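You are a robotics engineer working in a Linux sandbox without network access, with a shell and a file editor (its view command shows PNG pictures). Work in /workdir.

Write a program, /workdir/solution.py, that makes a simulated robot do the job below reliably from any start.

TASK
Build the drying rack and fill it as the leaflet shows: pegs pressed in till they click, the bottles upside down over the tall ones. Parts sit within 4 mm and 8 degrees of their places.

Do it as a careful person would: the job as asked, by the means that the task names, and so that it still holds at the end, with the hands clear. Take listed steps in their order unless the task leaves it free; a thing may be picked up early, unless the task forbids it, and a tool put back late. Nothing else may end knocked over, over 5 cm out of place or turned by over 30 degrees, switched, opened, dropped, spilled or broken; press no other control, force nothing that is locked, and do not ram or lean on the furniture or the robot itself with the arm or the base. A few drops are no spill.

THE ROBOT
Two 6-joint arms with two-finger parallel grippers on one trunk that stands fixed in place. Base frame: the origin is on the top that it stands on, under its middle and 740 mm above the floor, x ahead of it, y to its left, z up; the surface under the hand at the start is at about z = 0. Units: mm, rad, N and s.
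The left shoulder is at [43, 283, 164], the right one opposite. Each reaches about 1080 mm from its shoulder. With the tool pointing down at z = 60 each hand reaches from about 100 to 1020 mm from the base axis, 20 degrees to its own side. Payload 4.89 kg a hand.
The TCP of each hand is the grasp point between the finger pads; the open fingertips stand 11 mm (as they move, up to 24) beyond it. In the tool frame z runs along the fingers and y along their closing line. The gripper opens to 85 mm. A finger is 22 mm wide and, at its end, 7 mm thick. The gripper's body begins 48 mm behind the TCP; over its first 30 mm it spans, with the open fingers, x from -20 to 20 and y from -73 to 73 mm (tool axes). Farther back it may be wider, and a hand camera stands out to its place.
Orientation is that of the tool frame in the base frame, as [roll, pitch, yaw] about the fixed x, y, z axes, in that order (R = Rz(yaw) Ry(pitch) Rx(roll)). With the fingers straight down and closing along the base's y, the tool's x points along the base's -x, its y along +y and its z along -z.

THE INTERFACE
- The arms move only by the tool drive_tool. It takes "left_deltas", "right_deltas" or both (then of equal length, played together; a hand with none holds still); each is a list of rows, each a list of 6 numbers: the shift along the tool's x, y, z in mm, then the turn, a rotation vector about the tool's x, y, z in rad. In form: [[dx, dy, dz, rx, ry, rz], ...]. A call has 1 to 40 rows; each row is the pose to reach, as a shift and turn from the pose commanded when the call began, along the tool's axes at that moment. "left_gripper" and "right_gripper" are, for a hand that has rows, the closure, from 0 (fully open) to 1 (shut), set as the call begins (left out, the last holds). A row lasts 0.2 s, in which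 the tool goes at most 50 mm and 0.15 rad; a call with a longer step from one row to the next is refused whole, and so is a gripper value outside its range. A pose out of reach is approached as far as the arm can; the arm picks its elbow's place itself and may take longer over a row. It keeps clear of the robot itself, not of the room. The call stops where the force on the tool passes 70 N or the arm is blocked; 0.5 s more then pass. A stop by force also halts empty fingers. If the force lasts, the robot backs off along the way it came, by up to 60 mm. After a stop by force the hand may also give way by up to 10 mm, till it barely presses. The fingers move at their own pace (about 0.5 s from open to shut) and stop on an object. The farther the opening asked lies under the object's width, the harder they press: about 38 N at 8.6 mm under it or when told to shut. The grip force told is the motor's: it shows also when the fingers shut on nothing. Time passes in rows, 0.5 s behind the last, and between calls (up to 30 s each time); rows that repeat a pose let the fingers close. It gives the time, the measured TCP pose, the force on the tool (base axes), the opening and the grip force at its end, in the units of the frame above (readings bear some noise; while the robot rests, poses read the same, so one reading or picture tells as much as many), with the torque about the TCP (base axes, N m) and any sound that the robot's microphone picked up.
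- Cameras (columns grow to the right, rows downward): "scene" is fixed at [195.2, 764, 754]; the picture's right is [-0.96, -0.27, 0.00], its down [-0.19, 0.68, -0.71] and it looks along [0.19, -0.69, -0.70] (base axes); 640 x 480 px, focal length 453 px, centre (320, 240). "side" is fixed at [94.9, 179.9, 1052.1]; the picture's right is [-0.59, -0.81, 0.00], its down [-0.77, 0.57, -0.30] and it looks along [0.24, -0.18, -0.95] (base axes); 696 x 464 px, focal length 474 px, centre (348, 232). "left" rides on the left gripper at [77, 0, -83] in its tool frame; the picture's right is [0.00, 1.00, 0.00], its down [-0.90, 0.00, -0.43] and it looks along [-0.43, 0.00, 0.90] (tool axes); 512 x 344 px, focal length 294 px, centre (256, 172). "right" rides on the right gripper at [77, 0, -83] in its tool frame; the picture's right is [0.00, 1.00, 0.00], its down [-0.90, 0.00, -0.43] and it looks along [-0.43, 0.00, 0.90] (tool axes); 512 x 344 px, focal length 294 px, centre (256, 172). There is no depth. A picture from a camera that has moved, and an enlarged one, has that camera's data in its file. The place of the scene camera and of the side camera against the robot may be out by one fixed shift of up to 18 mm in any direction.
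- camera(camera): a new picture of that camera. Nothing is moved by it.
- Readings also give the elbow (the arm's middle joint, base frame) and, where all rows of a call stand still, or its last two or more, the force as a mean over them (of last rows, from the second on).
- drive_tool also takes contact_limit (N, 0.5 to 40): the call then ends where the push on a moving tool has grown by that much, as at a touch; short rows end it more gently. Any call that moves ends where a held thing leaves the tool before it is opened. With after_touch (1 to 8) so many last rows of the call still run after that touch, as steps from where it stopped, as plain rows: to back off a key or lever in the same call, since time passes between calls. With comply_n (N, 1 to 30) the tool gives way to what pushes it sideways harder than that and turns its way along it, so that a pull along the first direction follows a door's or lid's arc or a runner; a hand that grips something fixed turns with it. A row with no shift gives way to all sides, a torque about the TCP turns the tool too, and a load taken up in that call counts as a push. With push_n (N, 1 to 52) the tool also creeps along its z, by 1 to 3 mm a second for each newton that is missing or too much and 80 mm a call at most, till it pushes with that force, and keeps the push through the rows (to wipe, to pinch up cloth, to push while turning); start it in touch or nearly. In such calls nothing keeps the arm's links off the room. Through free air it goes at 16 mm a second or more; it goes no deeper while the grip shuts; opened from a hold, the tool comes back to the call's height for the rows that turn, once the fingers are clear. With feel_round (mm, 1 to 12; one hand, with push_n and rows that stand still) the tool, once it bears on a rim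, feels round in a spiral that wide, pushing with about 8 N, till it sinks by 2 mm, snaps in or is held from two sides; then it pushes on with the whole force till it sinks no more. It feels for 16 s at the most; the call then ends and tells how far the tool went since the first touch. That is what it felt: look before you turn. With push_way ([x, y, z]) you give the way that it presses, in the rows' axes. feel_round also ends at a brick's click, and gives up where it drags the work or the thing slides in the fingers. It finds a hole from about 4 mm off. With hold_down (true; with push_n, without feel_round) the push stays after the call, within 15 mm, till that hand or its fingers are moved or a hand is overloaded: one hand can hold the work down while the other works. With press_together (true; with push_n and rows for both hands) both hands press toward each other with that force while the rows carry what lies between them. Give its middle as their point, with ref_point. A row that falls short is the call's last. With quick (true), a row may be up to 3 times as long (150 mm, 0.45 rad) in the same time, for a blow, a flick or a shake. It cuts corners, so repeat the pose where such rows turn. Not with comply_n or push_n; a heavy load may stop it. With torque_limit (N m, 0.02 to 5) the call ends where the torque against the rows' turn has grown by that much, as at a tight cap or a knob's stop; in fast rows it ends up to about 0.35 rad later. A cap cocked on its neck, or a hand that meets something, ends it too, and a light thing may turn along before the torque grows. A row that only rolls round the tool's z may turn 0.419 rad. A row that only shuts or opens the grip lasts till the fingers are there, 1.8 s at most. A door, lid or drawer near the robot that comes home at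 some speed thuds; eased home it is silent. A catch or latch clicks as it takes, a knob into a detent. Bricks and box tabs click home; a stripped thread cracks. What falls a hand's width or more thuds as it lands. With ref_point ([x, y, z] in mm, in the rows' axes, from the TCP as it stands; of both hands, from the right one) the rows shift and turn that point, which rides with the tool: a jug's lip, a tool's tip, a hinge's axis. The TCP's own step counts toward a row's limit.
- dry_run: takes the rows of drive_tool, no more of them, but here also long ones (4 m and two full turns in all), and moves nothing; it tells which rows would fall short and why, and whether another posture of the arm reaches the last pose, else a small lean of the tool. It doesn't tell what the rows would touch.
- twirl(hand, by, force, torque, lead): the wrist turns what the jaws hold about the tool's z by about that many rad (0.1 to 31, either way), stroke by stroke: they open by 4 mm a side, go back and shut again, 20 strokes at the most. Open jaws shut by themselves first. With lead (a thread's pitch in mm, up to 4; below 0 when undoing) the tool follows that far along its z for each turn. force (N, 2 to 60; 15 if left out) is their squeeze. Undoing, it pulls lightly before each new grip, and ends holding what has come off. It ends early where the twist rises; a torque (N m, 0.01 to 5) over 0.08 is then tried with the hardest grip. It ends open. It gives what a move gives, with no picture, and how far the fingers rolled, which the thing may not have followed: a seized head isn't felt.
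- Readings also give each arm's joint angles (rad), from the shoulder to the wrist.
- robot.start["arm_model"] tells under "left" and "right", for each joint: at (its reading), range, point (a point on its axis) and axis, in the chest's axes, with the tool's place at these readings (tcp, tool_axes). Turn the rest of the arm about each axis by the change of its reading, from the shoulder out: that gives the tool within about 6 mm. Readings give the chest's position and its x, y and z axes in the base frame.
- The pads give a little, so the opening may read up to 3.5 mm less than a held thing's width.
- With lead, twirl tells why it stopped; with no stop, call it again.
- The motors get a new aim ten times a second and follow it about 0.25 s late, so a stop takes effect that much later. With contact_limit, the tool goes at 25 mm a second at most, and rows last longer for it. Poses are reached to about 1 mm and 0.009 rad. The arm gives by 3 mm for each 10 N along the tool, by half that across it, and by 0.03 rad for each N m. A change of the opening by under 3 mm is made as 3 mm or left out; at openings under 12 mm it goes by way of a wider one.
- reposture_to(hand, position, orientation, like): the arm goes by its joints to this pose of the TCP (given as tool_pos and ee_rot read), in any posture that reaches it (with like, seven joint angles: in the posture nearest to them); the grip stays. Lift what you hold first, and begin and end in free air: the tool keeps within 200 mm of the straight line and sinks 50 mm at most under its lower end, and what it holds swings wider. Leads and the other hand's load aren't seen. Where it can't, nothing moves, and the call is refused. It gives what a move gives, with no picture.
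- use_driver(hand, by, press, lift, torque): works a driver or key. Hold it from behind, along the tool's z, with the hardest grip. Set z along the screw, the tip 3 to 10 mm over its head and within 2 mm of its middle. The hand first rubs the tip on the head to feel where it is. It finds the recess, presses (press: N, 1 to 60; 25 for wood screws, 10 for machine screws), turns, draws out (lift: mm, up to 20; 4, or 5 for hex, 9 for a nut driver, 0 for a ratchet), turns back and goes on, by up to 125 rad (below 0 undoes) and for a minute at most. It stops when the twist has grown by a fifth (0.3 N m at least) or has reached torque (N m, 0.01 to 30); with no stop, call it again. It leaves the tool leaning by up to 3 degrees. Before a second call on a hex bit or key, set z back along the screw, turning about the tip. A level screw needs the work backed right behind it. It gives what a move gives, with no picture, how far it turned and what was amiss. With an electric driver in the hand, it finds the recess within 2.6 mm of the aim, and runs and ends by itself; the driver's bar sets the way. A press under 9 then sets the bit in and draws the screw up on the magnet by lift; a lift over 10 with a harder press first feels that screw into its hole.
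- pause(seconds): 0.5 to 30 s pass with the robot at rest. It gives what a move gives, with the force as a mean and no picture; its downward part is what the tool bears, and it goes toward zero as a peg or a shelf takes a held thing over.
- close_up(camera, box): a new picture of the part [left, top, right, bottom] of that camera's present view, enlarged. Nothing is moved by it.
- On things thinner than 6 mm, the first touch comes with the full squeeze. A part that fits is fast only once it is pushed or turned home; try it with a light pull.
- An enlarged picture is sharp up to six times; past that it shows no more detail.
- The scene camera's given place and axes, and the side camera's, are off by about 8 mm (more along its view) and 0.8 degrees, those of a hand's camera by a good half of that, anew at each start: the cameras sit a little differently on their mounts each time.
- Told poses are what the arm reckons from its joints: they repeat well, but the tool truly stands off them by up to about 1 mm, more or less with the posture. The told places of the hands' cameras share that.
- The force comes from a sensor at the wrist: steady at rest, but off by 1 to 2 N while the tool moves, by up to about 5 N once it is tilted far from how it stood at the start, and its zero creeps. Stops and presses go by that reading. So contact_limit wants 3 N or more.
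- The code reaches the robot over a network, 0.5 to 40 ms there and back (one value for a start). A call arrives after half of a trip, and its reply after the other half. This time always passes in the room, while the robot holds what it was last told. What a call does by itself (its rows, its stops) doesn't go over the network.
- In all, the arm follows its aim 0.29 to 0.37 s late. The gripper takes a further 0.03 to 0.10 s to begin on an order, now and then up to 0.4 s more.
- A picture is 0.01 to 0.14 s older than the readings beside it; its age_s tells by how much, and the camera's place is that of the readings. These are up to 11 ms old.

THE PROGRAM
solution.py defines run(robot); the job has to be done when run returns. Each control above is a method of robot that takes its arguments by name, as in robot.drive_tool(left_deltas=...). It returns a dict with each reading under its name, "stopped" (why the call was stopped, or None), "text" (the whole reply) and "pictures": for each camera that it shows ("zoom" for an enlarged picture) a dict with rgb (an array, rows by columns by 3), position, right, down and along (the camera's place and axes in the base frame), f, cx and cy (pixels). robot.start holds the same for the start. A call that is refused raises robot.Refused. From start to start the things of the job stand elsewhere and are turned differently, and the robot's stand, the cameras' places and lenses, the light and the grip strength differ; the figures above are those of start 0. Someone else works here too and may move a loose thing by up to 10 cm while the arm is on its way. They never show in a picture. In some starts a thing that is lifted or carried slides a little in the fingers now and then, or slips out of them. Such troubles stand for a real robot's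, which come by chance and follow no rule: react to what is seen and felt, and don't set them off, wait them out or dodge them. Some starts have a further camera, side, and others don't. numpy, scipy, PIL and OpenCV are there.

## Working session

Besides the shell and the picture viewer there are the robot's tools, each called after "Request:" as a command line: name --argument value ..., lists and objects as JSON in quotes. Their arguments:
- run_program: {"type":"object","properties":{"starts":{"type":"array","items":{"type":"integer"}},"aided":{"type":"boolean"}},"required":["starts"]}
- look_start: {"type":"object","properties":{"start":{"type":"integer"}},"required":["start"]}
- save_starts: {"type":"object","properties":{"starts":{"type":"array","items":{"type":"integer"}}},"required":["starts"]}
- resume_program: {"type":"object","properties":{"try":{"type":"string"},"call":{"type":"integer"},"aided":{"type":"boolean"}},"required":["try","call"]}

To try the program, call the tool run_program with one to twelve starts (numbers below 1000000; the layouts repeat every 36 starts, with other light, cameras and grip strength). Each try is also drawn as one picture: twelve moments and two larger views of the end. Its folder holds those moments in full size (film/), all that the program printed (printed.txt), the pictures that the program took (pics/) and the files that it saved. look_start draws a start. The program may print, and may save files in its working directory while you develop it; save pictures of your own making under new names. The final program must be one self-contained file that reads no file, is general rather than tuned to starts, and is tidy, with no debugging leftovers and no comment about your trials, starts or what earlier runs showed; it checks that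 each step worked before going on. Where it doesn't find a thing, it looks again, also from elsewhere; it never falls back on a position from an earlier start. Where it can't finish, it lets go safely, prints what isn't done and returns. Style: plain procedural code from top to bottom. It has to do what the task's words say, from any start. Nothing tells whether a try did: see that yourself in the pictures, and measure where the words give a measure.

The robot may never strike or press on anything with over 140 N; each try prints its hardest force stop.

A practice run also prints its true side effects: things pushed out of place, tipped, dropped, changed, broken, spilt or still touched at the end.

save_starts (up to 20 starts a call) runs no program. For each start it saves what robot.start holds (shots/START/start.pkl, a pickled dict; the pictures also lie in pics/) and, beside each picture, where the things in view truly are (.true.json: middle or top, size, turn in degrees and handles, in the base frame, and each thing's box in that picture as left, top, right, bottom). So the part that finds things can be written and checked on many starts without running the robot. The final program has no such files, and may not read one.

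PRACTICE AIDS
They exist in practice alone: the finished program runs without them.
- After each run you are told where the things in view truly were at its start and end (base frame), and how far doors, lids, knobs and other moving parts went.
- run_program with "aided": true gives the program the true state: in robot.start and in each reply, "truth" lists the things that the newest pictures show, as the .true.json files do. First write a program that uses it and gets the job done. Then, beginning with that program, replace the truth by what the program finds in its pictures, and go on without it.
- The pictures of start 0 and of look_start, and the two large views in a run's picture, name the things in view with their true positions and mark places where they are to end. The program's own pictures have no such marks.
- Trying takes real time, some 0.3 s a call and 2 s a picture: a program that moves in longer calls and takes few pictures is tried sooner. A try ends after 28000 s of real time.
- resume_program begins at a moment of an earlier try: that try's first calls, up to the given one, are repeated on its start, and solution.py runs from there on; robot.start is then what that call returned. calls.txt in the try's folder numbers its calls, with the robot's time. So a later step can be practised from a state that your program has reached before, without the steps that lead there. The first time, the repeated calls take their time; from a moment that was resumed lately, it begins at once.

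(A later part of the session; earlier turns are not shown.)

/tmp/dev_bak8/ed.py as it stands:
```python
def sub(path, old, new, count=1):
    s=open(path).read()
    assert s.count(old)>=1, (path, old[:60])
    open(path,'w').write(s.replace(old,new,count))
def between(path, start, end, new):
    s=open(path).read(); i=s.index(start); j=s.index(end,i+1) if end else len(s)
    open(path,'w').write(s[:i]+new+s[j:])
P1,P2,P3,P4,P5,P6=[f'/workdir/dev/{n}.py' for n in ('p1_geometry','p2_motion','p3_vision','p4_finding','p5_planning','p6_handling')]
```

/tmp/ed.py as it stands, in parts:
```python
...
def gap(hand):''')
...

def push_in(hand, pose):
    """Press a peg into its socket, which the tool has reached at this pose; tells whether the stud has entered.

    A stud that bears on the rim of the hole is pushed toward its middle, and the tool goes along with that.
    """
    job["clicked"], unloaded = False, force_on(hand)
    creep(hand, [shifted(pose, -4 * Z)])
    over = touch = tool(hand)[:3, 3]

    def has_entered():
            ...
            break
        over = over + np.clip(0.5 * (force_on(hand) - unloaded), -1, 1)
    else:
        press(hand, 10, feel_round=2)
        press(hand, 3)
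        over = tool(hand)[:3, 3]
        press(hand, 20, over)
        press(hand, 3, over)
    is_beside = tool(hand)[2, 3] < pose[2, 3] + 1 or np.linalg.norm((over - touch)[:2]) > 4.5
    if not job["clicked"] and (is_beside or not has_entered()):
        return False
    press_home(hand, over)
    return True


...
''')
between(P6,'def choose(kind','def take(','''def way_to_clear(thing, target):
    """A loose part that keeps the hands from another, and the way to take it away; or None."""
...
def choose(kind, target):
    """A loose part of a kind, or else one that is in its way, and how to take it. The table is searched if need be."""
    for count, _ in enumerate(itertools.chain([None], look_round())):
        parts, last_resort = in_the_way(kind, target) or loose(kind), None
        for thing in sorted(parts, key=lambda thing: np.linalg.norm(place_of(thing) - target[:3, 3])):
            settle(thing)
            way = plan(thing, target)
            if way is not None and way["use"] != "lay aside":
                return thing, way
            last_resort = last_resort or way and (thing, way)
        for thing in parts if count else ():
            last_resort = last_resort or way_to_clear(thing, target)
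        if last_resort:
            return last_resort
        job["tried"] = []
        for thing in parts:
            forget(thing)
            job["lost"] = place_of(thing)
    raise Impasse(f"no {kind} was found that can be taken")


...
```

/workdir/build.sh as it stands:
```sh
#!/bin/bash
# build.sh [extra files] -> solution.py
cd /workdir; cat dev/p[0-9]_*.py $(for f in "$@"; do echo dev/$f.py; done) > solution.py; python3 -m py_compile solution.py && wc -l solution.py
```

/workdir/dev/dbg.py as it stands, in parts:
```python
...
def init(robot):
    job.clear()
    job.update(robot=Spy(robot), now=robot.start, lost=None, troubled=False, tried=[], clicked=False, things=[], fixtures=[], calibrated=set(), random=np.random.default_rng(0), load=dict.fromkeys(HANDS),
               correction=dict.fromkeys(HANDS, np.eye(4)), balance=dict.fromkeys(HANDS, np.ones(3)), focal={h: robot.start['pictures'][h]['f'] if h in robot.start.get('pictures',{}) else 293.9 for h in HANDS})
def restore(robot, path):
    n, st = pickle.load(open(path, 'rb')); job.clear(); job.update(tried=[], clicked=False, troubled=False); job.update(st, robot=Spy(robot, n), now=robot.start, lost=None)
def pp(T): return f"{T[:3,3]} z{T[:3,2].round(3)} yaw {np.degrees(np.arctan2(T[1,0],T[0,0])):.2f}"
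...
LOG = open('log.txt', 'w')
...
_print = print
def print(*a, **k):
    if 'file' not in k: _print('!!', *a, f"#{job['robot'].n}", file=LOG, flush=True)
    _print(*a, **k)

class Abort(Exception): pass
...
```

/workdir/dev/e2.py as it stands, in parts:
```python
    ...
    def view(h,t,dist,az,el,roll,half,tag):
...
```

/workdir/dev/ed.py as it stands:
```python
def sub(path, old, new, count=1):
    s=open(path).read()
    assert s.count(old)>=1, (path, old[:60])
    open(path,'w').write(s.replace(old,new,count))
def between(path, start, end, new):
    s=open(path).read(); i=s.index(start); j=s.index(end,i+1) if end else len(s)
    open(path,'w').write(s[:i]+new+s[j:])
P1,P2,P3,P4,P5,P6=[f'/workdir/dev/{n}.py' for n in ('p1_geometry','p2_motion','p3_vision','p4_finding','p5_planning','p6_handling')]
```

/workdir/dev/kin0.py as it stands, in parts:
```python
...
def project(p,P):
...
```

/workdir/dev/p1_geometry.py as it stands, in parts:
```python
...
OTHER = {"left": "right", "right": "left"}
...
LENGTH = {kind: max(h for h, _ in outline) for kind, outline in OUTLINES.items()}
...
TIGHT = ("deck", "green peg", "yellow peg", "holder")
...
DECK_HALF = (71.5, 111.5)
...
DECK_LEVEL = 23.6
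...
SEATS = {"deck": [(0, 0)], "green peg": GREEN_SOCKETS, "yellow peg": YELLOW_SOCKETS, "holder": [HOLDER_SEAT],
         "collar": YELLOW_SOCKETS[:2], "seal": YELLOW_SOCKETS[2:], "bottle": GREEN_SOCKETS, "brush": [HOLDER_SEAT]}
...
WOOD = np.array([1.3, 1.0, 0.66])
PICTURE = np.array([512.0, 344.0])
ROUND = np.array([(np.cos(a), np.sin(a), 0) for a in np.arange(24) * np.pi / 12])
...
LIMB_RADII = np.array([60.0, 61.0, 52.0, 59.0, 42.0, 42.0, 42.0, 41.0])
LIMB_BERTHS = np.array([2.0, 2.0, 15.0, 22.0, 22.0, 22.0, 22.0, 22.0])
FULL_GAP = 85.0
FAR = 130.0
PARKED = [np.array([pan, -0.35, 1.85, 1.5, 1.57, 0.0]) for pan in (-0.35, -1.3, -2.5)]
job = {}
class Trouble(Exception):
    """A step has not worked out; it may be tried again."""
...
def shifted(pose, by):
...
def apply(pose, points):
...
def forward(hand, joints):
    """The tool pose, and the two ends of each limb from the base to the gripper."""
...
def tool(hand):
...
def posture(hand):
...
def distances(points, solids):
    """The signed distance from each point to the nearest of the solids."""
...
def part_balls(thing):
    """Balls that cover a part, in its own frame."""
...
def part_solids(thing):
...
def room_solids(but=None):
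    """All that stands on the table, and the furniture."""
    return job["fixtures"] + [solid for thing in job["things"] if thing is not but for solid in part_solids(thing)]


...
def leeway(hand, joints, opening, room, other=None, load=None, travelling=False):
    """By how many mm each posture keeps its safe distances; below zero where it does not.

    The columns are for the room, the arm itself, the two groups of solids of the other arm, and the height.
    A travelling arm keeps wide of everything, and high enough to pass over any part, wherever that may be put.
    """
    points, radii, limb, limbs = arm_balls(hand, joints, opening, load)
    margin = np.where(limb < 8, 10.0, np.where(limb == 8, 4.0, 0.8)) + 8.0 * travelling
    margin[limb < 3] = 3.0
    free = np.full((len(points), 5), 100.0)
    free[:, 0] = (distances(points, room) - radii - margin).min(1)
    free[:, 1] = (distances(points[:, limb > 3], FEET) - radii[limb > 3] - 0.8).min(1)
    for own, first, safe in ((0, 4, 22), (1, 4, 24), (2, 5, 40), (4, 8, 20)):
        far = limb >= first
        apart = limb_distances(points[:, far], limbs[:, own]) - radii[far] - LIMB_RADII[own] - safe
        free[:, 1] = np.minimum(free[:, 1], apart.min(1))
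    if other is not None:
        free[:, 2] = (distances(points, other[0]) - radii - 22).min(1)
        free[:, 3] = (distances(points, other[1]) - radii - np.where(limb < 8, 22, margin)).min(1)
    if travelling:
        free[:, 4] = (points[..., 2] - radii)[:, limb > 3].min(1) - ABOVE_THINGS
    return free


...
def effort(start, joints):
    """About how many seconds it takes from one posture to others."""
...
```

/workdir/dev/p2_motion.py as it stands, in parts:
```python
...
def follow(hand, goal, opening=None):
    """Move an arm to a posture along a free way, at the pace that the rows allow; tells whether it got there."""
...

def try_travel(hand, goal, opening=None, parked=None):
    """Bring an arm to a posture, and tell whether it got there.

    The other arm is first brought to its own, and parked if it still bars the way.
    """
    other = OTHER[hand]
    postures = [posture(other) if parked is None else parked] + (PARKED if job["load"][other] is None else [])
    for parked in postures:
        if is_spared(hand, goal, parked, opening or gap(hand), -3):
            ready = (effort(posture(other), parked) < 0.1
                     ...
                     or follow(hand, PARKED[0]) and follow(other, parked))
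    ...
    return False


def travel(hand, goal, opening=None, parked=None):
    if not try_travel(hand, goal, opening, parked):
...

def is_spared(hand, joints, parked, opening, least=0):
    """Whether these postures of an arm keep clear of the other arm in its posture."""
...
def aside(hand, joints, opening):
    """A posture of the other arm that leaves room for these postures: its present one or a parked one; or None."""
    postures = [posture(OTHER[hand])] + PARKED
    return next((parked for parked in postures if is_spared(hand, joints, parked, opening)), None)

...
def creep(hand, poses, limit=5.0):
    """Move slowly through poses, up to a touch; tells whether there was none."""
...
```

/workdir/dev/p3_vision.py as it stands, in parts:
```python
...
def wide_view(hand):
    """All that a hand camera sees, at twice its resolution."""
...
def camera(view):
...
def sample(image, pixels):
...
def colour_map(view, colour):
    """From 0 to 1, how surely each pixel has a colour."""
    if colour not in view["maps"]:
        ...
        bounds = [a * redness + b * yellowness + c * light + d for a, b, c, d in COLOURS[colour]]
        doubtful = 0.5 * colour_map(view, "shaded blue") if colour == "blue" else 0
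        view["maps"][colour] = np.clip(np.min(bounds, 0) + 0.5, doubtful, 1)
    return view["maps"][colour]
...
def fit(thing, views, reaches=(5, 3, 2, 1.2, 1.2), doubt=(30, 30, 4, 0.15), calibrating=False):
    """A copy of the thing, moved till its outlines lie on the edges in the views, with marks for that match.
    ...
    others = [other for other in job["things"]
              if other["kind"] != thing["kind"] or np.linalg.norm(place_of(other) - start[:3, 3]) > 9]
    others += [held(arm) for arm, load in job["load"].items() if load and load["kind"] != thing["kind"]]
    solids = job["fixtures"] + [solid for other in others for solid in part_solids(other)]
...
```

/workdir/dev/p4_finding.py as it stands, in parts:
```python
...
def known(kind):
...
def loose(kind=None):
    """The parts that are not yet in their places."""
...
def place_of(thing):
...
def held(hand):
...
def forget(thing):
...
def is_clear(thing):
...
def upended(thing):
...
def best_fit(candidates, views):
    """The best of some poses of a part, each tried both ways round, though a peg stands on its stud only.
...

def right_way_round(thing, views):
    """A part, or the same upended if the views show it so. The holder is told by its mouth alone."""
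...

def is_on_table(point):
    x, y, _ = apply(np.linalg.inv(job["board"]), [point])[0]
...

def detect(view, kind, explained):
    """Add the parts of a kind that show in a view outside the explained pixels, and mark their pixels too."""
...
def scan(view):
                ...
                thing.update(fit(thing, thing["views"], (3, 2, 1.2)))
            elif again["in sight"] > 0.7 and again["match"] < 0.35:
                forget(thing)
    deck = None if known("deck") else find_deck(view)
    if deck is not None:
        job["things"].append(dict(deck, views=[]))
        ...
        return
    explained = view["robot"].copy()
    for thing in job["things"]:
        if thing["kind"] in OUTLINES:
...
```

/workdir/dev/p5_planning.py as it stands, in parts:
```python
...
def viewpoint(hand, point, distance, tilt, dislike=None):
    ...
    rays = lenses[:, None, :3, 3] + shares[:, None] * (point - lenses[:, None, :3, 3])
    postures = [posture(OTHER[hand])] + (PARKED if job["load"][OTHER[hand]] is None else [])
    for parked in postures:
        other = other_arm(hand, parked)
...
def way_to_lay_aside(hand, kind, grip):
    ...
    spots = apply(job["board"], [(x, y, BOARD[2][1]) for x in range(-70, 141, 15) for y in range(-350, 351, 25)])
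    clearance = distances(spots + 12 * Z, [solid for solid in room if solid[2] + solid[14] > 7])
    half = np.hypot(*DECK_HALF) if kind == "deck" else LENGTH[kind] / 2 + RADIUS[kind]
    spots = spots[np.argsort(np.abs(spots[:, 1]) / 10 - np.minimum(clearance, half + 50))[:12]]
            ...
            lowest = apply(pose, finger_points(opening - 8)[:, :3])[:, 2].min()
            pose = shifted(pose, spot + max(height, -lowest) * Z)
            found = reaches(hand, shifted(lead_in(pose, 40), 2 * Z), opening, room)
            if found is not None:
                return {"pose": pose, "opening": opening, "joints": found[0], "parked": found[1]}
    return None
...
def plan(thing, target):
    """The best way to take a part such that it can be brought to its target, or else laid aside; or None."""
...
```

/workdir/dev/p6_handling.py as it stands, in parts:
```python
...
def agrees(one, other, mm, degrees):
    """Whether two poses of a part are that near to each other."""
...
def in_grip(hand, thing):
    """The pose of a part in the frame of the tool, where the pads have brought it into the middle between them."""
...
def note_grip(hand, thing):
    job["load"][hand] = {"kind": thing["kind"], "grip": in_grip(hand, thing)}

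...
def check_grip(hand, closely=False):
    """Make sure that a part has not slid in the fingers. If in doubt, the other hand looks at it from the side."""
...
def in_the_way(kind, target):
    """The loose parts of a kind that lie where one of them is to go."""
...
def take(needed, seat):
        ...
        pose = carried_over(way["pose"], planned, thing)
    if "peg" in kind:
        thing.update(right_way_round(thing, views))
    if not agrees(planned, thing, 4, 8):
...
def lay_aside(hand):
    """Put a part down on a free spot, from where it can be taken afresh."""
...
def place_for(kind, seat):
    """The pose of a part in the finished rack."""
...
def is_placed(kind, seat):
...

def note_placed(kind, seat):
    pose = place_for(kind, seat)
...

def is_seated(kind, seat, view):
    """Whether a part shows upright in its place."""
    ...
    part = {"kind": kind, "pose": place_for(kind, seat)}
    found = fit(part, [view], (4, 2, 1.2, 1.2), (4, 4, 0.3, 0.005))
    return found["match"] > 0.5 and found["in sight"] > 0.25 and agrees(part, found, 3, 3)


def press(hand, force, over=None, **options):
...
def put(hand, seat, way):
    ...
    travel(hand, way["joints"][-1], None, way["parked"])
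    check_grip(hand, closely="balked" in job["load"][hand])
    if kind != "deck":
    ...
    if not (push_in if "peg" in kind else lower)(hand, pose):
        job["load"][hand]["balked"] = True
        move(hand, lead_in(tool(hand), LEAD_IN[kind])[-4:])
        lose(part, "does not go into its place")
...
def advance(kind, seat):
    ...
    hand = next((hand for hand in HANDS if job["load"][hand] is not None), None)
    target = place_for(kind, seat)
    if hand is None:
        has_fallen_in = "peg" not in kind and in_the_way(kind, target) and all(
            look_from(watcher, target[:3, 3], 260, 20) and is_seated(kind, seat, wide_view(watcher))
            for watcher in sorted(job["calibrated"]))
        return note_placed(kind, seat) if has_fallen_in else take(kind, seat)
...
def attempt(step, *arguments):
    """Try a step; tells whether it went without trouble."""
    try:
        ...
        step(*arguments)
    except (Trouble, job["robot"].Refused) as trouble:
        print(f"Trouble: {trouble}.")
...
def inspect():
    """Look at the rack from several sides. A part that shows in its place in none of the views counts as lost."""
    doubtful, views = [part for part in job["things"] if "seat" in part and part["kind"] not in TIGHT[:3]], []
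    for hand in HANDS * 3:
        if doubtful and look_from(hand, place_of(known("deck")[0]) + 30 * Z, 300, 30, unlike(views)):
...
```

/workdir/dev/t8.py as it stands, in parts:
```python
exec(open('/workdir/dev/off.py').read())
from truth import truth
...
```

View /workdir/m.png

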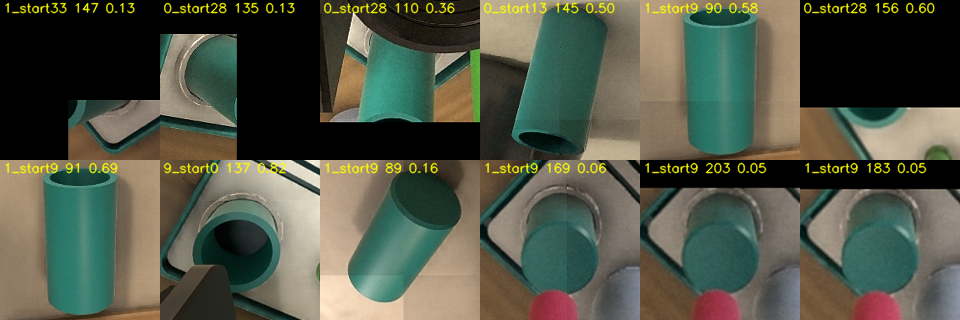

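```bash
cd /workdir; cat > /tmp/ed1.py <<'E'
import sys; sys.path.insert(0,'/workdir/dev')
from ed import *
between(P4,'def right_way_round','def is_on_table','''def mouth_end(holder, view):
    """1 if the dark mouth of the holder is at its top, -1 if it is at the other end, 0 if the view does not tell."""
    pose, half = fit(holder, [view], (3, 2, 1.2), (3, 3, 3, 0.1))["pose"], LENGTH["holder"] / 2
    eye = apply(np.linalg.inv(pose), [camera(view)[:3, 3]])[0]
    pixels = project(view, apply(pose, np.sign(eye[2]) * half * Z + np.multiply.outer((11, 14.5), ROUND)))[0]
    shows = sample(np.pad(colour_map(view, "teal") * ~view["robot"], 1), pixels + 1)[1] > 0.5
    if abs(eye[2]) < half + 0.22 * np.hypot(*eye[:2]) or shows.mean() < 0.75:
        return 0
    inside, rim = sample(view["smooth"], pixels).sum(-1) + 10
    return np.sign(eye[2] * (np.median(rim / inside) - 1.3))


def right_way_round(thing, views):
    """A part, or the same upended if the views show it so. The holder is told by its mouth alone."""
    if thing["kind"] != "holder":
        return best_fit([thing], views)
    return upended(thing) if sum(mouth_end(thing, view) for view in views) < 0 else thing


''')
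sub(P6,'''    if "peg" in kind:
        thing.update(right_way_round(thing, views))''','''    if kind in TIGHT[1:]:
        thing.update(right_way_round(thing, views))''')
sub(P6,'''    found = fit(part, [view], (4, 2, 1.2, 1.2), (4, 4, 0.3, 0.005))
''','''    found = fit(part, [view], (4, 2, 1.2, 1.2), (4, 4, 0.3, 0.005))
    if kind == "holder" and not is_placed("brush", seat) and mouth_end(found, view) < 0:
        return False
''')
# phantoms
sub(P4,'''            elif again["in sight"] > 0.7 and again["match"] < 0.35:
                forget(thing)''','''            elif again["in sight"] > 0.7 and again["match"] < 0.35:
                forget(thing)
            elif again["in sight"] > 0.45 and len(thing["views"]) == 1 and is_on_deck(thing):
                forget(thing)''')
sub(P4,'def detect(view','''def is_on_deck(thing):
    places = [apply(np.linalg.inv(deck["pose"]), [place_of(thing)])[0] for deck in known("deck") if deck is not thing]
    return any((np.abs(place[:2]) < np.add(DECK_HALF, 10)).all() for place in places)


def detect(view''')
sub(P3,'''        doubtful = 0.5 * colour_map(view, "shaded blue") if colour == "blue" else 0
        view["maps"][colour] = np.clip(np.min(bounds, 0) + 0.5, doubtful, 1)''','''        least, most = 0, 1
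        if colour == "blue":
            least, most = 0.5 * colour_map(view, "shaded blue"), 1 - np.float32(view["smooth"][..., 0] > GLARE) / 2
        view["maps"][colour] = np.clip(np.min(bounds, 0) + 0.5, least, most)''')
sub(P3,'''    """From 0 to 1, how surely each pixel has a colour."""''','''    """From 0 to 1, how surely each pixel has a colour. In shade or in glare, the pale blue is never sure."""''')
sub(P1,'PICTURE = np','GLARE = 240\nPICTURE = np')
# shoulder
sub(P1,'''    margin[limb < 3] = 3.0
''','''    margin[limb == 1], margin[limb == 2] = SHOULDER_BERTH, 3.0
''')
sub(P1,'FULL_GAP = 85.0','SHOULDER_BERTH = 18.0\nFULL_GAP = 85.0')
between(P2,'def try_travel','def travel','''def parkings(hand):
    """The parked postures of an arm that its shoulder can swing to, past the things that stand beside it."""
    for parked in PARKED:
        sweep = np.linspace(np.r_[posture(hand)[0], parked[1:]], parked, 30)
        room = distances(forward(hand, sweep)[1][:, 1, 1], room_solids()) - LIMB_RADII[1]
        if room.min() >= min(SHOULDER_BERTH, room[0]):
            yield parked


def try_travel(hand, goal, opening=None, parked=None):
    """Bring an arm to a posture, and tell whether it got there.

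    The other arm is first brought to its own, and parked if it still bars the way.
    """
    other = OTHER[hand]
    postures = [posture(other) if parked is None else parked]
    for parked in itertools.chain(postures, parkings(other) if job["load"][other] is None else ()):
        if is_spared(hand, goal, parked, opening or gap(hand), -3):
            ready = (effort(posture(other), parked) < 0.1
                     or is_spared(other, parked, posture(hand), gap(other), -3) and follow(other, parked)
                     or follow(hand, PARKED[0]) and follow(other, parked))
            if ready and follow(hand, goal, opening):
                return True
    return False


''')
sub(P2,'''    postures = [posture(OTHER[hand])] + PARKED
''','''    postures = itertools.chain([posture(OTHER[hand])], parkings(OTHER[hand]))
''')
sub(P5,'''    postures = [posture(OTHER[hand])] + (PARKED if job["load"][OTHER[hand]] is None else [])
    for parked in postures:''','''    for parked in itertools.chain([posture(OTHER[hand])], () if job["load"][OTHER[hand]] else parkings(OTHER[hand])):''')
# riders
sub(P1,'''    """All that stands on the table, and the furniture."""
    return job["fixtures"] + [solid for thing in job["things"] if thing is not but for solid in part_solids(thing)]''',
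'''    """All that stands on the table, and the furniture. What is on the deck has left the table with it."""
    things = [thing for thing in job["things"] if thing is not but and ("seat" not in thing or known("deck"))]
    return job["fixtures"] + [solid for thing in things for solid in part_solids(thing)]''')
between(P6,'def note_placed','def is_seated','''def follow_deck():
    """The parts that are in their places go along with the deck."""
    for part in job["things"]:
        if "seat" in part and part["kind"] != "deck":
            part["pose"] = place_for(part["kind"], part["seat"])


def note_placed(kind, seat):
    pose = place_for(kind, seat)
    for thing in in_the_way(kind, pose):
        forget(thing)
    job["things"].append({"kind": kind, "pose": pose, "seat": seat})
    job["tried"] = []
    follow_deck()


def refit_deck(view):
    """The deck has a little play in the tray. It may also have been lifted out."""
    deck = known("deck")[0]
    level = fit(deck, [view], (5, 3, 2, 1.2), (3, 3, 0.1, 0.001))
    shifts = np.r_[0 * ROUND[:1], 14 * ROUND[::4]] if level["match"] < 0.4 else [0 * Z]
    free = max((fit(dict(deck, pose=shifted(deck["pose"], by)), [view], (12, 10, 8, 5, 3, 2, 1.2), (20, 20, 8, 0.1))
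                for by in shifts), key=lambda thing: thing["match"])
    has_moved = is_clear(free) and free["match"] > level["match"] + 0.15 and not agrees(level, free, 3, 1.5)
    if has_moved or level["match"] > 0.5 and level["in sight"] > 0.15:
        deck.update(free if has_moved else level)
        follow_deck()
    if has_moved:
        del deck["seat"]
        deck["views"] = [view]
        raise Trouble("the deck has come out of the tray")


''')
sub(P4,'''        return
    explained = view["robot"].copy()''','''        return
    follow_deck()
    explained = view["robot"].copy()''')
sub(P3,'''              if other["kind"] != thing["kind"] or np.linalg.norm(place_of(other) - start[:3, 3]) > 9]''',
'''              if other["kind"] != thing["kind"]
              or len(SEATS.get(other["kind"], ())) > 1 and np.linalg.norm(place_of(other) - start[:3, 3]) > 9]''')
# push_in
sub(P6,'def push_in(hand','''def sticks(hand):
    """Whether the deck rises with a peg that is drawn up a little, as it does once the stud is in its hole."""
    pose, decks = tool(hand), known("deck")
    for rise in (0, 5):
        creep(hand, [shifted(pose, rise * Z)], 15)
        decks.append(fit(decks[-1], [wide_view(hand)], (8, 5, 3, 2, 1.2, 1.2), (10, 10, 10, 0.1)))
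    creep(hand, [pose])
    foot = np.r_[place_of(held(hand))[:2], DECK_LEVEL]
    return apply(decks[2]["pose"] @ np.linalg.inv(decks[1]["pose"]), [foot])[0, 2] > DECK_LEVEL + 2.2


def push_in(hand''')
sub(P6,'''    is_beside = tool(hand)[2, 3] < pose[2, 3] + 1 or np.linalg.norm((over - touch)[:2]) > 4.5
    if not job["clicked"] and (is_beside or not has_entered()):
        return False''','''    is_beside = tool(hand)[2, 3] < pose[2, 3] + 1 or np.linalg.norm((over - touch)[:2]) > 7
    if not job["clicked"] and (is_beside or not has_entered()) and not sticks(hand):
        return False''')
# lay aside
sub(P5,'''    clearance = distances(spots + 12 * Z, [solid for solid in room if solid[2] + solid[14] > 7])
''','''    upright, balls = [solid for solid in room if solid[2] + solid[14] > 7], part_balls({"kind": kind})
    clearance = distances(spots + 12 * Z, upright)
''')
sub(P5,'''            pose = shifted(pose, spot + max(height, -lowest) * Z)
''','''            pose = shifted(pose, spot + max(height, -lowest) * Z)
            if (distances(apply(pose @ grip, balls[:, :3]), upright) < balls[:, 3]).any():
                continue
''')
E
python3 /tmp/ed1.py && ./build.sh dbg e7; cat dev/bench.py | head -50; python3 dev/t8.py "[7,10,27]"
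```

```text
2158 solution.py
exec(open('/workdir/dev/off.py').read())
NAMES={'bottle':'bottle','collar':'collar','seal':'seal','holder':'holder','neck brush':'brush','green peg':'green peg','yellow peg':'yellow peg'}
def tk(t): return next((k for n,k in NAMES.items() if n in t['name']),None)
def bench(r,kinds,n=14,first=13,last=130,show=None):
    V=runviews(r); res=[]; 
    idx=[i for i in range(first,min(len(V),last)) if V[i]['truth'] and len(V[i]['rgb'])>0 and not any(V[i]['load'].values()) and cv2.imdecode(V[i]['rgb'],1).shape[1]>600]
    idx=[idx[int(k)] for k in np.unique(np.linspace(0,len(idx)-1,n).astype(int))]
    for i in idx:
        v=rv(V,i)
        if not known('deck') or 'seat' not in known('deck')[0]: continue
        job['things']=[t for t in job['things'] if 'views' not in t]; t0=time.time(); scan(v); dt=time.time()-t0
        T=[t for t in V[i]['truth'] if tk(t) and not any('seat' in s and s['kind']==tk(t) and np.linalg.norm(place_of(s)-t['centre'])<15 for s in job['things'])]
        used=set()
        for t in T:
            k=tk(t); c=np.array(t['centre']); L=[x for x in loose(k) if np.linalg.norm(place_of(x)-c)<30]
            x=min(L,key=lambda x:np.linalg.norm(place_of(x)-c)) if L else None
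            if x is not None: used.add(id(x))
            ends=[c+s*(t['foot_top_z'][1]-c[2])*Z+d for s in(1,-1) for d in RADIUS[k]*ROUND[::6]]
            vis=np.mean([sees(v,e,4) for e in ends])>.85 and np.linalg.norm(camera(v)[:3,3]-c)<650
            if k in kinds and (vis or x is not None):
                err=None if x is None else np.linalg.norm(place_of(x)-c); tilt=None if x is None else abs(min(angle(x['pose'][:3,2],Z),angle(x['pose'][:3,2],-Z))-min(t['tilt'],180-t['tilt']))
                st='miss' if x is None else 'ok' if err<7 and tilt<12 else 'bad'
                res.append((k,st,r,i,c,x and x['match'],err))
                if show is not None and st!='ok': show.append((crop(v,c,max(LENGTH[k],55),COLOUR[k],[x] if x else []),f"{r[9:]}/{i} {st} {x['match'] if x else 0:.2f}"))
        for x in loose():
            if id(x) not in used and x['kind'] in kinds and x['kind']!='yellow peg':
                res.append((x['kind'],'false',r,i,place_of(x),x['match'],None))
                if show is not None: show.append((crop(v,place_of(x),max(LENGTH[x['kind']],55),COLOUR[x['kind']],[x]),f"{r[9:]}/{i} false {x['match']:.2f}"))
        res.append(('time','t',r,i,None,dt,None))
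    return res
if __name__=='__main__':
    kinds=list(OUTLINES) if sys.argv[1]=='all' else sys.argv[1].split(','); R=[]; show=[]
    for r in sys.argv[2:]: R+=bench(r,kinds,show=show)
    for k in kinds:
        c=collections.Counter(x[1] for x in R if x[0]==k); m=[x[5] for x in R if x[0]==k and x[1]=='ok']; e=[x[6] for x in R if x[0]==k and x[1]=='ok']
        print(k,dict(c),'match p10/50',np.percentile(m,[10,50]) if m else '', 'err50/90',np.percentile(e,[50,90]) if m else '','false m',np.round([x[5] for x in R if x[0]==k and x[1] in('false','bad')],2)[:14])
    print('time',np.mean([x[5] for x in R if x[0]=='time']).round(1))
    if show: show=[show[int(k)] for k in np.unique(np.linspace(0,len(show)-1,20).astype(int))]; grid([s[0] for s in show],[s[1] for s in show])
[ 430.37 -412.34  348.96] {'green peg': 4557, 'yellow peg': 4172, 'holder': 4978, 'collar': 2382, 'seal': 2, 'bottle': 2791, 'brush': 865}
7 gre rp0 2.5s; gre rp15 2.6s; gre rp15 2.4s; yel lh35 1.7s; yel rh0P; yel rh0P; hol rp15 3.0s; col rp0P; col lp0; sea rp0; sea lp0; bot rh0 1.7s; bot rh0 1.5s; bot rh0 1.7s; bru rp0
10 gre rp15 2.9s; gre rp15 2.9s; gre rp15 2.6s; yel ll0; yel lh0; yel rh0P; hol rp15 2.3s; col rp0P; col lp0; sea rp0; sea rp0; bot rh0 1.7s; bot rh0; bot rh0; bru rp0
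27 gre rp0 2.5s; gre rp15 2.6s; gre rp15 2.6s; yel rh12P; yel rl15P; yel rh5P 3.0s; hol lp15P 24.0s; col rp0P; col lp0; sea rp0; sea lp0; bot lh0 1.7s; bot rh12 2.2s; bot rh0; bru rp0
MB 905.136
```

```bash
cd /workdir; R="031_start4 031_start9 031_start7 031_start2 031_start19 031_start33 029_start0"; (python3 dev/bench.py bottle $R > /tmp/b1.txt &  sed "s/^NAMES=/GLARE=300\nNAMES=/; s/if show: show=/if 0: show=/" dev/bench.py > /tmp/bench0.py; python3 /tmp/bench0.py bottle $R > /tmp/b0.txt; wait); cat /tmp/b0.txt /tmp/b1.txt
```

```text
bottle {'false': 7, 'ok': 42, 'bad': 1, 'miss': 2} match p10/50 [0.61 0.78] err50/90 [1.82 3.04] false m [0.53 0.8  0.51 0.53 0.63 0.73 0.67 0.54]
time 1.0
bottle {'ok': 42, 'false': 5, 'bad': 1, 'miss': 2} match p10/50 [0.61 0.78] err50/90 [1.89 3.04] false m [0.52 0.53 0.63 0.73 0.67 0.54]
time 1.0
```

View /workdir/m.png

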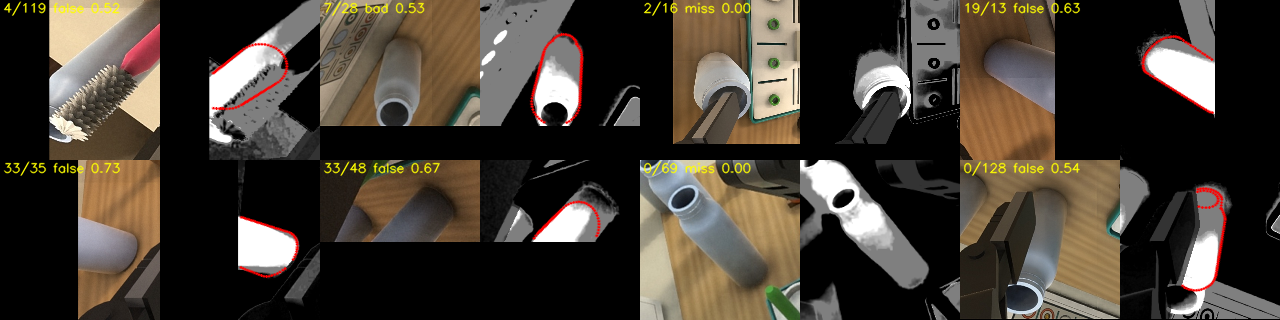

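```bash
cd /workdir; cat > /tmp/ed2.py <<'E'
import sys; sys.path.insert(0,'/workdir/dev')
from ed import *
between(P6,'def way_to_clear','def choose(','''def neighbours(point):
    """The loose parts round a point, the nearest first."""
    def distance(part):
        return np.linalg.norm(place_of(part) - point)

    return sorted((part for part in loose() if 0 < distance(part) < 170), key=distance)


def way_to_remove(parts):
    """The first of some loose parts that can be taken away, and the way to do that; or None."""
    ways = ((part, plan(part, None)) for part in parts)
    return next((entry for entry in ways if entry[1] is not None), None)


def way_to_clear(thing, target):
    """The same for the loose parts that keep the hands from this one."""
    kept, others = job["things"], neighbours(place_of(thing))
    for count, other in enumerate(others, 1):
        forget(other)
        if plan(thing, target) is not None:
            job["things"] = kept
            return way_to_remove(others[:count][::-1])
    job["things"] = kept
    return None


''')
sub(P6,'''        if last_resort:
            return last_resort
''','''        if sum(way["use"] == "lay aside" for way in job["tried"]) > 2:
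            crowd = [part for part in neighbours(target[:3, 3]) if part["kind"] != kind]
            last_resort = way_to_remove(crowd) or last_resort
        if last_resort:
            return last_resort
''')
sub(P6,'''"grip": in_grip(hand, thing)}''','''"grip": in_grip(hand, thing)}''')
sub(P6,'''    check_grip(hand, closely="balked" in job["load"][hand])''','''    check_grip(hand, closely=job["balks"] > 0)''')
sub(P6,'''        job["load"][hand]["balked"] = True
''','''        job["balks"] += 1
''')
sub(P6,'''    job["tried"] = []
    follow_deck()''','''    job.update(tried=[], balks=0)
    follow_deck()''')
sub(P6,'''    target = place_for(kind, seat)
    if hand is None:
''','''    target = place_for(kind, seat)
    if job["balks"] > 3:
        return inspect() if hand is None else lay_aside(hand)
    if hand is None:
''')
sub(P6,'''    doubtful, views = [part for part in job["things"] if "seat" in part and part["kind"] not in TIGHT[:3]], []
''','''    doubtful = [part for part in job["things"] if "seat" in part and part["kind"] not in TIGHT[:3]]
    views, job["balks"] = [], 0
''')
sub(P6,'''tried=[], clicked=False,
               troubled=False,''','''tried=[], balks=0, clicked=False,
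               troubled=False,''')
sub(P6,'''    """Try a step; tells whether it went without trouble."""''','''    """Try a step; tells whether it went without trouble. Data that cannot be worked out count as trouble too."""''')
sub(P6,'''except (Trouble, job["robot"].Refused) as trouble:''','''except (Trouble, job["robot"].Refused, ValueError, LookupError, cv2.error) as trouble:''')
D='/workdir/dev/dbg.py'
sub(D,"job.update(tried=[], clicked","job.update(tried=[], balks=0, clicked")
sub(D,"troubled=False, tried=[], clicked","troubled=False, tried=[], balks=0, clicked")
sub(D,"""    _print(*a, **k)
""","""    if 'file' not in k and sys.exc_info()[0] not in (None, Trouble, Impasse):
        import traceback; traceback.print_exc(file=LOG); _print('EXCEPTION')
    _print(*a, **k)
""")
E
python3 /tmp/ed2.py && ./build.sh dbg e7; grep -n balked dev/p*.py
```

```text
2176 solution.py
```

Request:
run_program --starts '[10,27,18,17,26,34]' --aided true

```text
start 10: the program ran to its end; ended at 1237 s after 902 calls; force stops 0; side effects: none; picture: runs/032_start10/film.png
truly, at the start (base frame, mm): white peg deck middle [410.0, 150.0, 24.0], turned -90.0 degrees; small blue bottle middle [481.0, -141.0, 62.0], turned 6.0 degrees; small blue bottle middle [332.0, -590.0, 21.0], turned -5.0 degrees; small blue bottle middle [460.0, -509.0, 62.0], turned 150.0 degrees; black collar middle [165.0, 187.0, 9.0], turned 122.0 degrees; orange seal middle [315.0, -300.0, 17.0], turned -90.0 degrees; black collar middle [287.0, 110.0, 15.0], turned -90.0 degrees; orange seal middle [315.0, -375.0, 17.0], turned -90.0 degrees; teal brush holder middle [276.0, -434.0, 37.0], turned -80.0 degrees; pink neck brush middle [382.0, -455.0, 70.0], turned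 -90.0 degrees; tall green peg middle [230.0, -290.0, 51.0], turned -90.0 degrees; tall green peg middle [230.0, -345.0, 51.0], turned -90.0 degrees; tall green peg middle [230.0, -400.0, 51.0], turned -90.0 degrees; short yellow peg middle [241.0, 220.0, 12.0], turned -85.0 degrees; short yellow peg middle [300.0, 174.0, 12.0], turned -61.0 degrees; short yellow peg middle [168.0, 265.0, 6.0], turned 86.0 degrees
truly, at the end (base frame, mm): white peg deck middle [316.0, -125.0, 36.0], turned -89.0 degrees; small blue bottle middle [355.0, -40.0, 79.0], turned 145.0 degrees; small blue bottle middle [356.0, -156.0, 79.0], turned -5.0 degrees; small blue bottle middle [355.0, -97.0, 79.0], turned -30.0 degrees; black collar middle [274.0, -98.0, 32.0], turned 63.0 degrees; orange seal middle [275.0, -152.0, 26.0], turned -44.0 degrees; black collar middle [273.0, -44.0, 32.0], turned -88.0 degrees; orange seal middle [275.0, -207.0, 26.0], turned -87.0 degrees; teal brush holder middle [356.0, -209.0, 54.0], turned -80.0 degrees; pink neck brush middle [357.0, -209.0, 91.0], turned -15.0 degrees; tall green peg middle [355.0, -40.0, 67.0], turned -88.0 degrees; tall green peg middle [356.0, -98.0, 67.0], turned -102.0 degrees; tall green peg middle [356.0, -156.0, 67.0], turned -104.0 degrees; short yellow peg middle [275.0, -206.0, 48.0], turned -17.0 degrees; short yellow peg middle [273.0, -44.0, 48.0], turned 56.0 degrees; short yellow peg middle [274.0, -152.0, 48.0], turned -149.0 degrees
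Trouble: the deck has slid in the left hand.
Trouble: the collar has slid in the left hand.
Trouble: the bottle lies otherwise than it seemed.
The rack is built and filled.

start 27: the program ran to its end; ended at 1346 s after 922 calls; force stops 0; side effects: none; picture: runs/032_start27/film.png
truly, at the start (base frame, mm): white peg deck middle [360.0, 250.0, 24.0], turned -90.0 degrees; small blue bottle middle [436.0, 61.0, 62.0], turned -109.0 degrees; small blue bottle middle [306.0, -481.0, 21.0], turned 170.0 degrees; small blue bottle middle [512.0, -389.0, 21.0], turned -83.0 degrees; black collar middle [126.0, 228.0, 12.0], turned 162.0 degrees; orange seal middle [265.0, -200.0, 17.0], turned -90.0 degrees; black collar middle [162.0, 82.0, 15.0], turned -89.0 degrees; orange seal middle [265.0, -275.0, 17.0], turned -90.0 degrees; teal brush holder middle [192.0, -366.0, 37.0], turned 60.0 degrees; pink neck brush middle [332.0, -355.0, 70.0], turned -90.0 degrees; tall green peg middle [180.0, -190.0, 51.0], turned -90.0 degrees; tall green peg middle [180.0, -245.0, 51.0], turned -90.0 degrees; tall green peg middle [180.0, -300.0, 51.0], turned -90.0 degrees; short yellow peg middle [224.0, 367.0, 12.0], turned -175.0 degrees; short yellow peg middle [131.0, 283.0, 10.0], turned 122.0 degrees; short yellow peg middle [147.0, 321.0, 12.0], turned 36.0 degrees
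truly, at the end (base frame, mm): white peg deck middle [268.0, -21.0, 36.0], turned -90.0 degrees; small blue bottle middle [308.0, 64.0, 79.0], turned -116.0 degrees; small blue bottle middle [308.0, -54.0, 79.0], turned -167.0 degrees; small blue bottle middle [308.0, 5.0, 79.0], turned -60.0 degrees; black collar middle [226.0, 6.0, 32.0], turned 116.0 degrees; orange seal middle [226.0, -47.0, 26.0], turned -77.0 degrees; black collar middle [227.0, 60.0, 32.0], turned -88.0 degrees; orange seal middle [225.0, -102.0, 26.0], turned -93.0 degrees; teal brush holder middle [308.0, -106.0, 54.0], turned 66.0 degrees; pink neck brush middle [307.0, -106.0, 91.0], turned -31.0 degrees; tall green peg middle [308.0, -53.0, 67.0], turned -75.0 degrees; short yellow peg middle [226.0, -48.0, 48.0], turned -27.0 degrees; short yellow peg middle [225.0, -102.0, 48.0], turned 55.0 degrees; short yellow peg middle [226.0, 6.0, 48.0], turned 26.0 degrees; short yellow peg middle [226.0, 60.0, 48.0], turned 22.0 degrees
Trouble: the green peg has slid in the right hand.
Trouble: the brush is no longer where it was.
The rack is built and filled.

start 18: the program ran to its end; ended at 634 s after 864 calls; force stops 0; side effects: none; picture: runs/032_start18/film.png
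truly, at the start (base frame, mm): white peg deck middle [410.0, 300.0, 24.0], turned -90.0 degrees; small blue bottle middle [478.0, 31.0, 62.0], turned -3.0 degrees; small blue bottle middle [385.0, -200.0, 62.0], turned 112.0 degrees; small blue bottle middle [348.0, -428.0, 21.0], turned 176.0 degrees; black collar middle [298.0, 364.0, 15.0], turned -171.0 degrees; orange seal middle [315.0, -150.0, 17.0], turned -90.0 degrees; black collar middle [296.0, 220.0, 15.0], turned -135.0 degrees; orange seal middle [315.0, -225.0, 17.0], turned -90.0 degrees; teal brush holder middle [169.0, -243.0, 31.0], turned 34.0 degrees; pink neck brush middle [382.0, -305.0, 70.0], turned -90.0 degrees; tall green peg middle [230.0, -140.0, 51.0], turned -90.0 degrees; tall green peg middle [230.0, -195.0, 51.0], turned -90.0 degrees; tall green peg middle [230.0, -250.0, 51.0], turned -90.0 degrees; short yellow peg middle [164.0, 358.0, 6.0], turned -30.0 degrees; short yellow peg middle [303.0, 289.0, 12.0], turned -123.0 degrees; short yellow peg middle [177.0, 287.0, 8.0], turned 52.0 degrees
truly, at the end (base frame, mm): white peg deck middle [410.0, 300.0, 24.0], turned -90.0 degrees; small blue bottle middle [478.0, 31.0, 62.0], turned -3.0 degrees; small blue bottle middle [385.0, -200.0, 62.0], turned 112.0 degrees; small blue bottle middle [348.0, -428.0, 21.0], turned 176.0 degrees; black collar middle [298.0, 364.0, 15.0], turned -171.0 degrees; orange seal middle [315.0, -150.0, 17.0], turned -90.0 degrees; black collar middle [296.0, 220.0, 15.0], turned -135.0 degrees; orange seal middle [315.0, -225.0, 17.0], turned -90.0 degrees; teal brush holder middle [169.0, -243.0, 31.0], turned 34.0 degrees; pink neck brush middle [382.0, -305.0, 70.0], turned -90.0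 degrees; tall green peg middle [230.0, -140.0, 51.0], turned -90.0 degrees; tall green peg middle [230.0, -195.0, 51.0], turned -90.0 degrees; tall green peg middle [230.0, -250.0, 51.0], turned -90.0 degrees; short yellow peg middle [164.0, 358.0, 6.0], turned -30.0 degrees; short yellow peg middle [303.0, 289.0, 12.0], turned -123.0 degrees; short yellow peg middle [177.0, 287.0, 8.0], turned 52.0 degrees
Trouble: the left camera could not be calibrated.
Trouble: the left camera could not be calibrated.
Trouble: the left camera could not be calibrated.
Trouble: the left camera could not be calibrated.
Trouble: the left camera could not be calibrated.
Trouble: the left camera could not be calibrated.
Trouble: the left camera could not be calibrated.
Trouble: the left camera could not be calibrated.
Trouble: the left camera could not be calibrated.
Trouble: the left camera could not be calibrated.
Trouble: the left camera could not be calibrated.
Trouble: the left camera could not be calibrated.
Trouble: the left camera could not be calibrated.
Trouble: the left camera could not be calibrated.
Trouble: the left camera could not be calibrated.
Trouble: the left camera could not be calibrated.
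Trouble: the left camera could not be calibrated.
Trouble: the left camera could not be calibrated.
Trouble: the left camera could not be calibrated.
Trouble: the left camera could not be calibrated.
Trouble: the left camera could not be calibrated.
EXCEPTION
aborted too many troubles

start 17: the program ran to its end; ended at 1238 s after 924 calls; force stops 0; side effects: none; picture: runs/032_start17/film.png
truly, at the start (base frame, mm): white peg deck middle [428.0, 379.0, 24.0], turned -89.0 degrees; small blue bottle middle [489.0, -100.0, 62.0], turned 13.0 degrees; small blue bottle middle [323.0, -312.0, 62.0], turned 29.0 degrees; small blue bottle middle [545.0, -391.0, 21.0], turned 12.0 degrees; black collar middle [299.0, 455.0, 15.0], turned 169.0 degrees; orange seal middle [315.0, -100.0, 17.0], turned -90.0 degrees; black collar middle [191.0, 214.0, 14.0], turned 4.0 degrees; orange seal middle [315.0, -175.0, 17.0], turned -90.0 degrees; teal brush holder middle [61.0, -215.0, 31.0], turned -89.0 degrees; pink neck brush middle [382.0, -255.0, 70.0], turned -90.0 degrees; tall green peg middle [230.0, -90.0, 51.0], turned -90.0 degrees; tall green peg middle [230.0, -145.0, 51.0], turned -90.0 degrees; tall green peg middle [230.0, -200.0, 51.0], turned -90.0 degrees; short yellow peg middle [232.0, 461.0, 12.0], turned -69.0 degrees; short yellow peg middle [178.0, 358.0, 8.0], turned -118.0 degrees; short yellow peg middle [211.0, 365.0, 12.0], turned 11.0 degrees
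truly, at the end (base frame, mm): white peg deck middle [317.0, 79.0, 36.0], turned -90.0 degrees; small blue bottle middle [357.0, 162.0, 79.0], turned 140.0 degrees; small blue bottle middle [357.0, 104.0, 79.0], turned 135.0 degrees; small blue bottle middle [357.0, 45.0, 79.0], turned 14.0 degrees; black collar middle [275.0, 106.0, 32.0], turned 95.0 degrees; orange seal middle [275.0, 52.0, 26.0], turned -75.0 degrees; black collar middle [275.0, 160.0, 32.0], turned -26.0 degrees; orange seal middle [275.0, -2.0, 26.0], turned -60.0 degrees; teal brush holder middle [356.0, -7.0, 54.0], turned -44.0 degrees; pink neck brush middle [358.0, -5.0, 91.0], turned -45.0 degrees; tall green peg middle [357.0, 163.0, 67.0], turned -76.0 degrees; tall green peg middle [357.0, 105.0, 67.0], turned -78.0 degrees; tall green peg middle [357.0, 47.0, 67.0], turned -76.0 degrees; short yellow peg middle [275.0, -2.0, 48.0], turned 62.0 degrees; short yellow peg middle [275.0, 106.0, 48.0], turned 19.0 degrees; short yellow peg middle [275.0, 52.0, 48.0], turned -94.0 degrees
Trouble: the deck has slid in the left hand.
The rack is built and filled.

start 26: the program ran to its end; ended at 1210 s after 924 calls; force stops 0; side effects: none; picture: runs/032_start26/film.png
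truly, at the start (base frame, mm): white peg deck middle [410.0, 350.0, 24.0], turned -90.0 degrees; small blue bottle middle [479.0, 186.0, 62.0], turned -14.0 degrees; small blue bottle middle [579.0, -165.0, 21.0], turned 84.0 degrees; small blue bottle middle [414.0, -172.0, 62.0], turned -154.0 degrees; black collar middle [281.0, 398.0, 15.0], turned 171.0 degrees; orange seal middle [315.0, -100.0, 17.0], turned -90.0 degrees; black collar middle [186.0, 116.0, 13.0], turned -35.0 degrees; orange seal middle [315.0, -175.0, 17.0], turned -90.0 degrees; teal brush holder middle [314.0, -303.0, 37.0], turned -70.0 degrees; pink neck brush middle [382.0, -255.0, 70.0], turned -90.0 degrees; tall green peg middle [230.0, -90.0, 51.0], turned -90.0 degrees; tall green peg middle [230.0, -145.0, 51.0], turned -90.0 degrees; tall green peg middle [230.0, -200.0, 51.0], turned -90.0 degrees; short yellow peg middle [238.0, 472.0, 12.0], turned 75.0 degrees; short yellow peg middle [298.0, 463.0, 12.0], turned -74.0 degrees; short yellow peg middle [213.0, 360.0, 12.0], turned 60.0 degrees
truly, at the end (base frame, mm): white peg deck middle [318.0, 78.0, 36.0], turned -89.0 degrees; small blue bottle middle [357.0, 163.0, 79.0], turned 179.0 degrees; small blue bottle middle [360.0, 46.0, 79.0], turned -5.0 degrees; small blue bottle middle [359.0, 104.0, 79.0], turned -40.0 degrees; black collar middle [276.0, 105.0, 32.0], turned 112.0 degrees; orange seal middle [276.0, 51.0, 26.0], turned -88.0 degrees; black collar middle [275.0, 159.0, 32.0], turned -64.0 degrees; orange seal middle [278.0, -4.0, 26.0], turned 85.0 degrees; teal brush holder middle [360.0, -7.0, 54.0], turned -24.0 degrees; pink neck brush middle [360.0, -6.0, 91.0], turned -44.0 degrees; tall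 green peg middle [357.0, 163.0, 67.0], turned -75.0 degrees; tall green peg middle [358.0, 105.0, 67.0], turned -74.0 degrees; tall green peg middle [359.0, 47.0, 67.0], turned -74.0 degrees; short yellow peg middle [277.0, -3.0, 48.0], turned 50.0 degrees; short yellow peg middle [277.0, 51.0, 48.0], turned 175.0 degrees; short yellow peg middle [276.0, 105.0, 48.0], turned 114.0 degrees
Trouble: the deck is no longer where it was.
The rack is built and filled.

start 34: the program ran to its end; ended at 1319 s after 1009 calls; force stops 0; side effects: none; picture: runs/032_start34/film.png
truly, at the start (base frame, mm): white peg deck middle [410.0, 350.0, 24.0], turned -90.0 degrees; small blue bottle middle [452.0, 8.0, 62.0], turned -120.0 degrees; small blue bottle middle [502.0, -250.0, 62.0], turned 41.0 degrees; small blue bottle middle [376.0, -170.0, 62.0], turned 86.0 degrees; black collar middle [191.0, 387.0, 14.0], turned -32.0 degrees; orange seal middle [315.0, -100.0, 17.0], turned -90.0 degrees; black collar middle [287.0, 310.0, 15.0], turned -90.0 degrees; orange seal middle [315.0, -175.0, 17.0], turned -90.0 degrees; teal brush holder middle [52.0, -211.0, 31.0], turned -173.0 degrees; pink neck brush middle [382.0, -255.0, 70.0], turned -90.0 degrees; tall green peg middle [230.0, -90.0, 51.0], turned -90.0 degrees; tall green peg middle [230.0, -145.0, 51.0], turned -90.0 degrees; tall green peg middle [230.0, -200.0, 51.0], turned -90.0 degrees; short yellow peg middle [243.0, 397.0, 12.0], turned 100.0 degrees; short yellow peg middle [294.0, 352.0, 12.0], turned -158.0 degrees; short yellow peg middle [251.0, 443.0, 12.0], turned -74.0 degrees
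truly, at the end (base frame, mm): white peg deck middle [318.0, 79.0, 36.0], turned -90.0 degrees; small blue bottle middle [359.0, 162.0, 79.0], turned -99.0 degrees; small blue bottle middle [358.0, 47.0, 79.0], turned -11.0 degrees; small blue bottle middle [358.0, 106.0, 79.0], turned -42.0 degrees; black collar middle [276.0, 105.0, 32.0], turned -95.0 degrees; orange seal middle [276.0, 51.0, 26.0], turned -63.0 degrees; black collar middle [277.0, 160.0, 32.0], turned -105.0 degrees; orange seal middle [277.0, -2.0, 26.0], turned -105.0 degrees; teal brush holder middle [357.0, -6.0, 54.0], turned -128.0 degrees; pink neck brush middle [359.0, -4.0, 91.0], turned -45.0 degrees; tall green peg middle [358.0, 163.0, 67.0], turned -75.0 degrees; tall green peg middle [358.0, 104.0, 67.0], turned -79.0 degrees; tall green peg middle [358.0, 46.0, 67.0], turned -76.0 degrees; short yellow peg middle [276.0, -2.0, 48.0], turned 4.0 degrees; short yellow peg middle [276.0, 106.0, 48.0], turned 40.0 degrees; short yellow peg middle [276.0, 52.0, 48.0], turned 56.0 degrees
Trouble: the left arm was stopped: stopped in row 7 (left hand): the held thing left the tool; the commanded pose is now the measured one.
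Trouble: the deck has slipped out of the left hand.
Trouble: the right arm was stopped: stopped in row 29 (right hand): the held thing left the tool; the commanded pose is now the measured one.
Trouble: the yellow peg has slipped out of the right hand.
Trouble: the brush does not go into its place.
Trouble: the brush has slid in the right hand.
Trouble: the brush has slid in the right hand.
Trouble: the brush has slid in the right hand.
Trouble: the brush has slid in the right hand.
The rack is built and filled.
```

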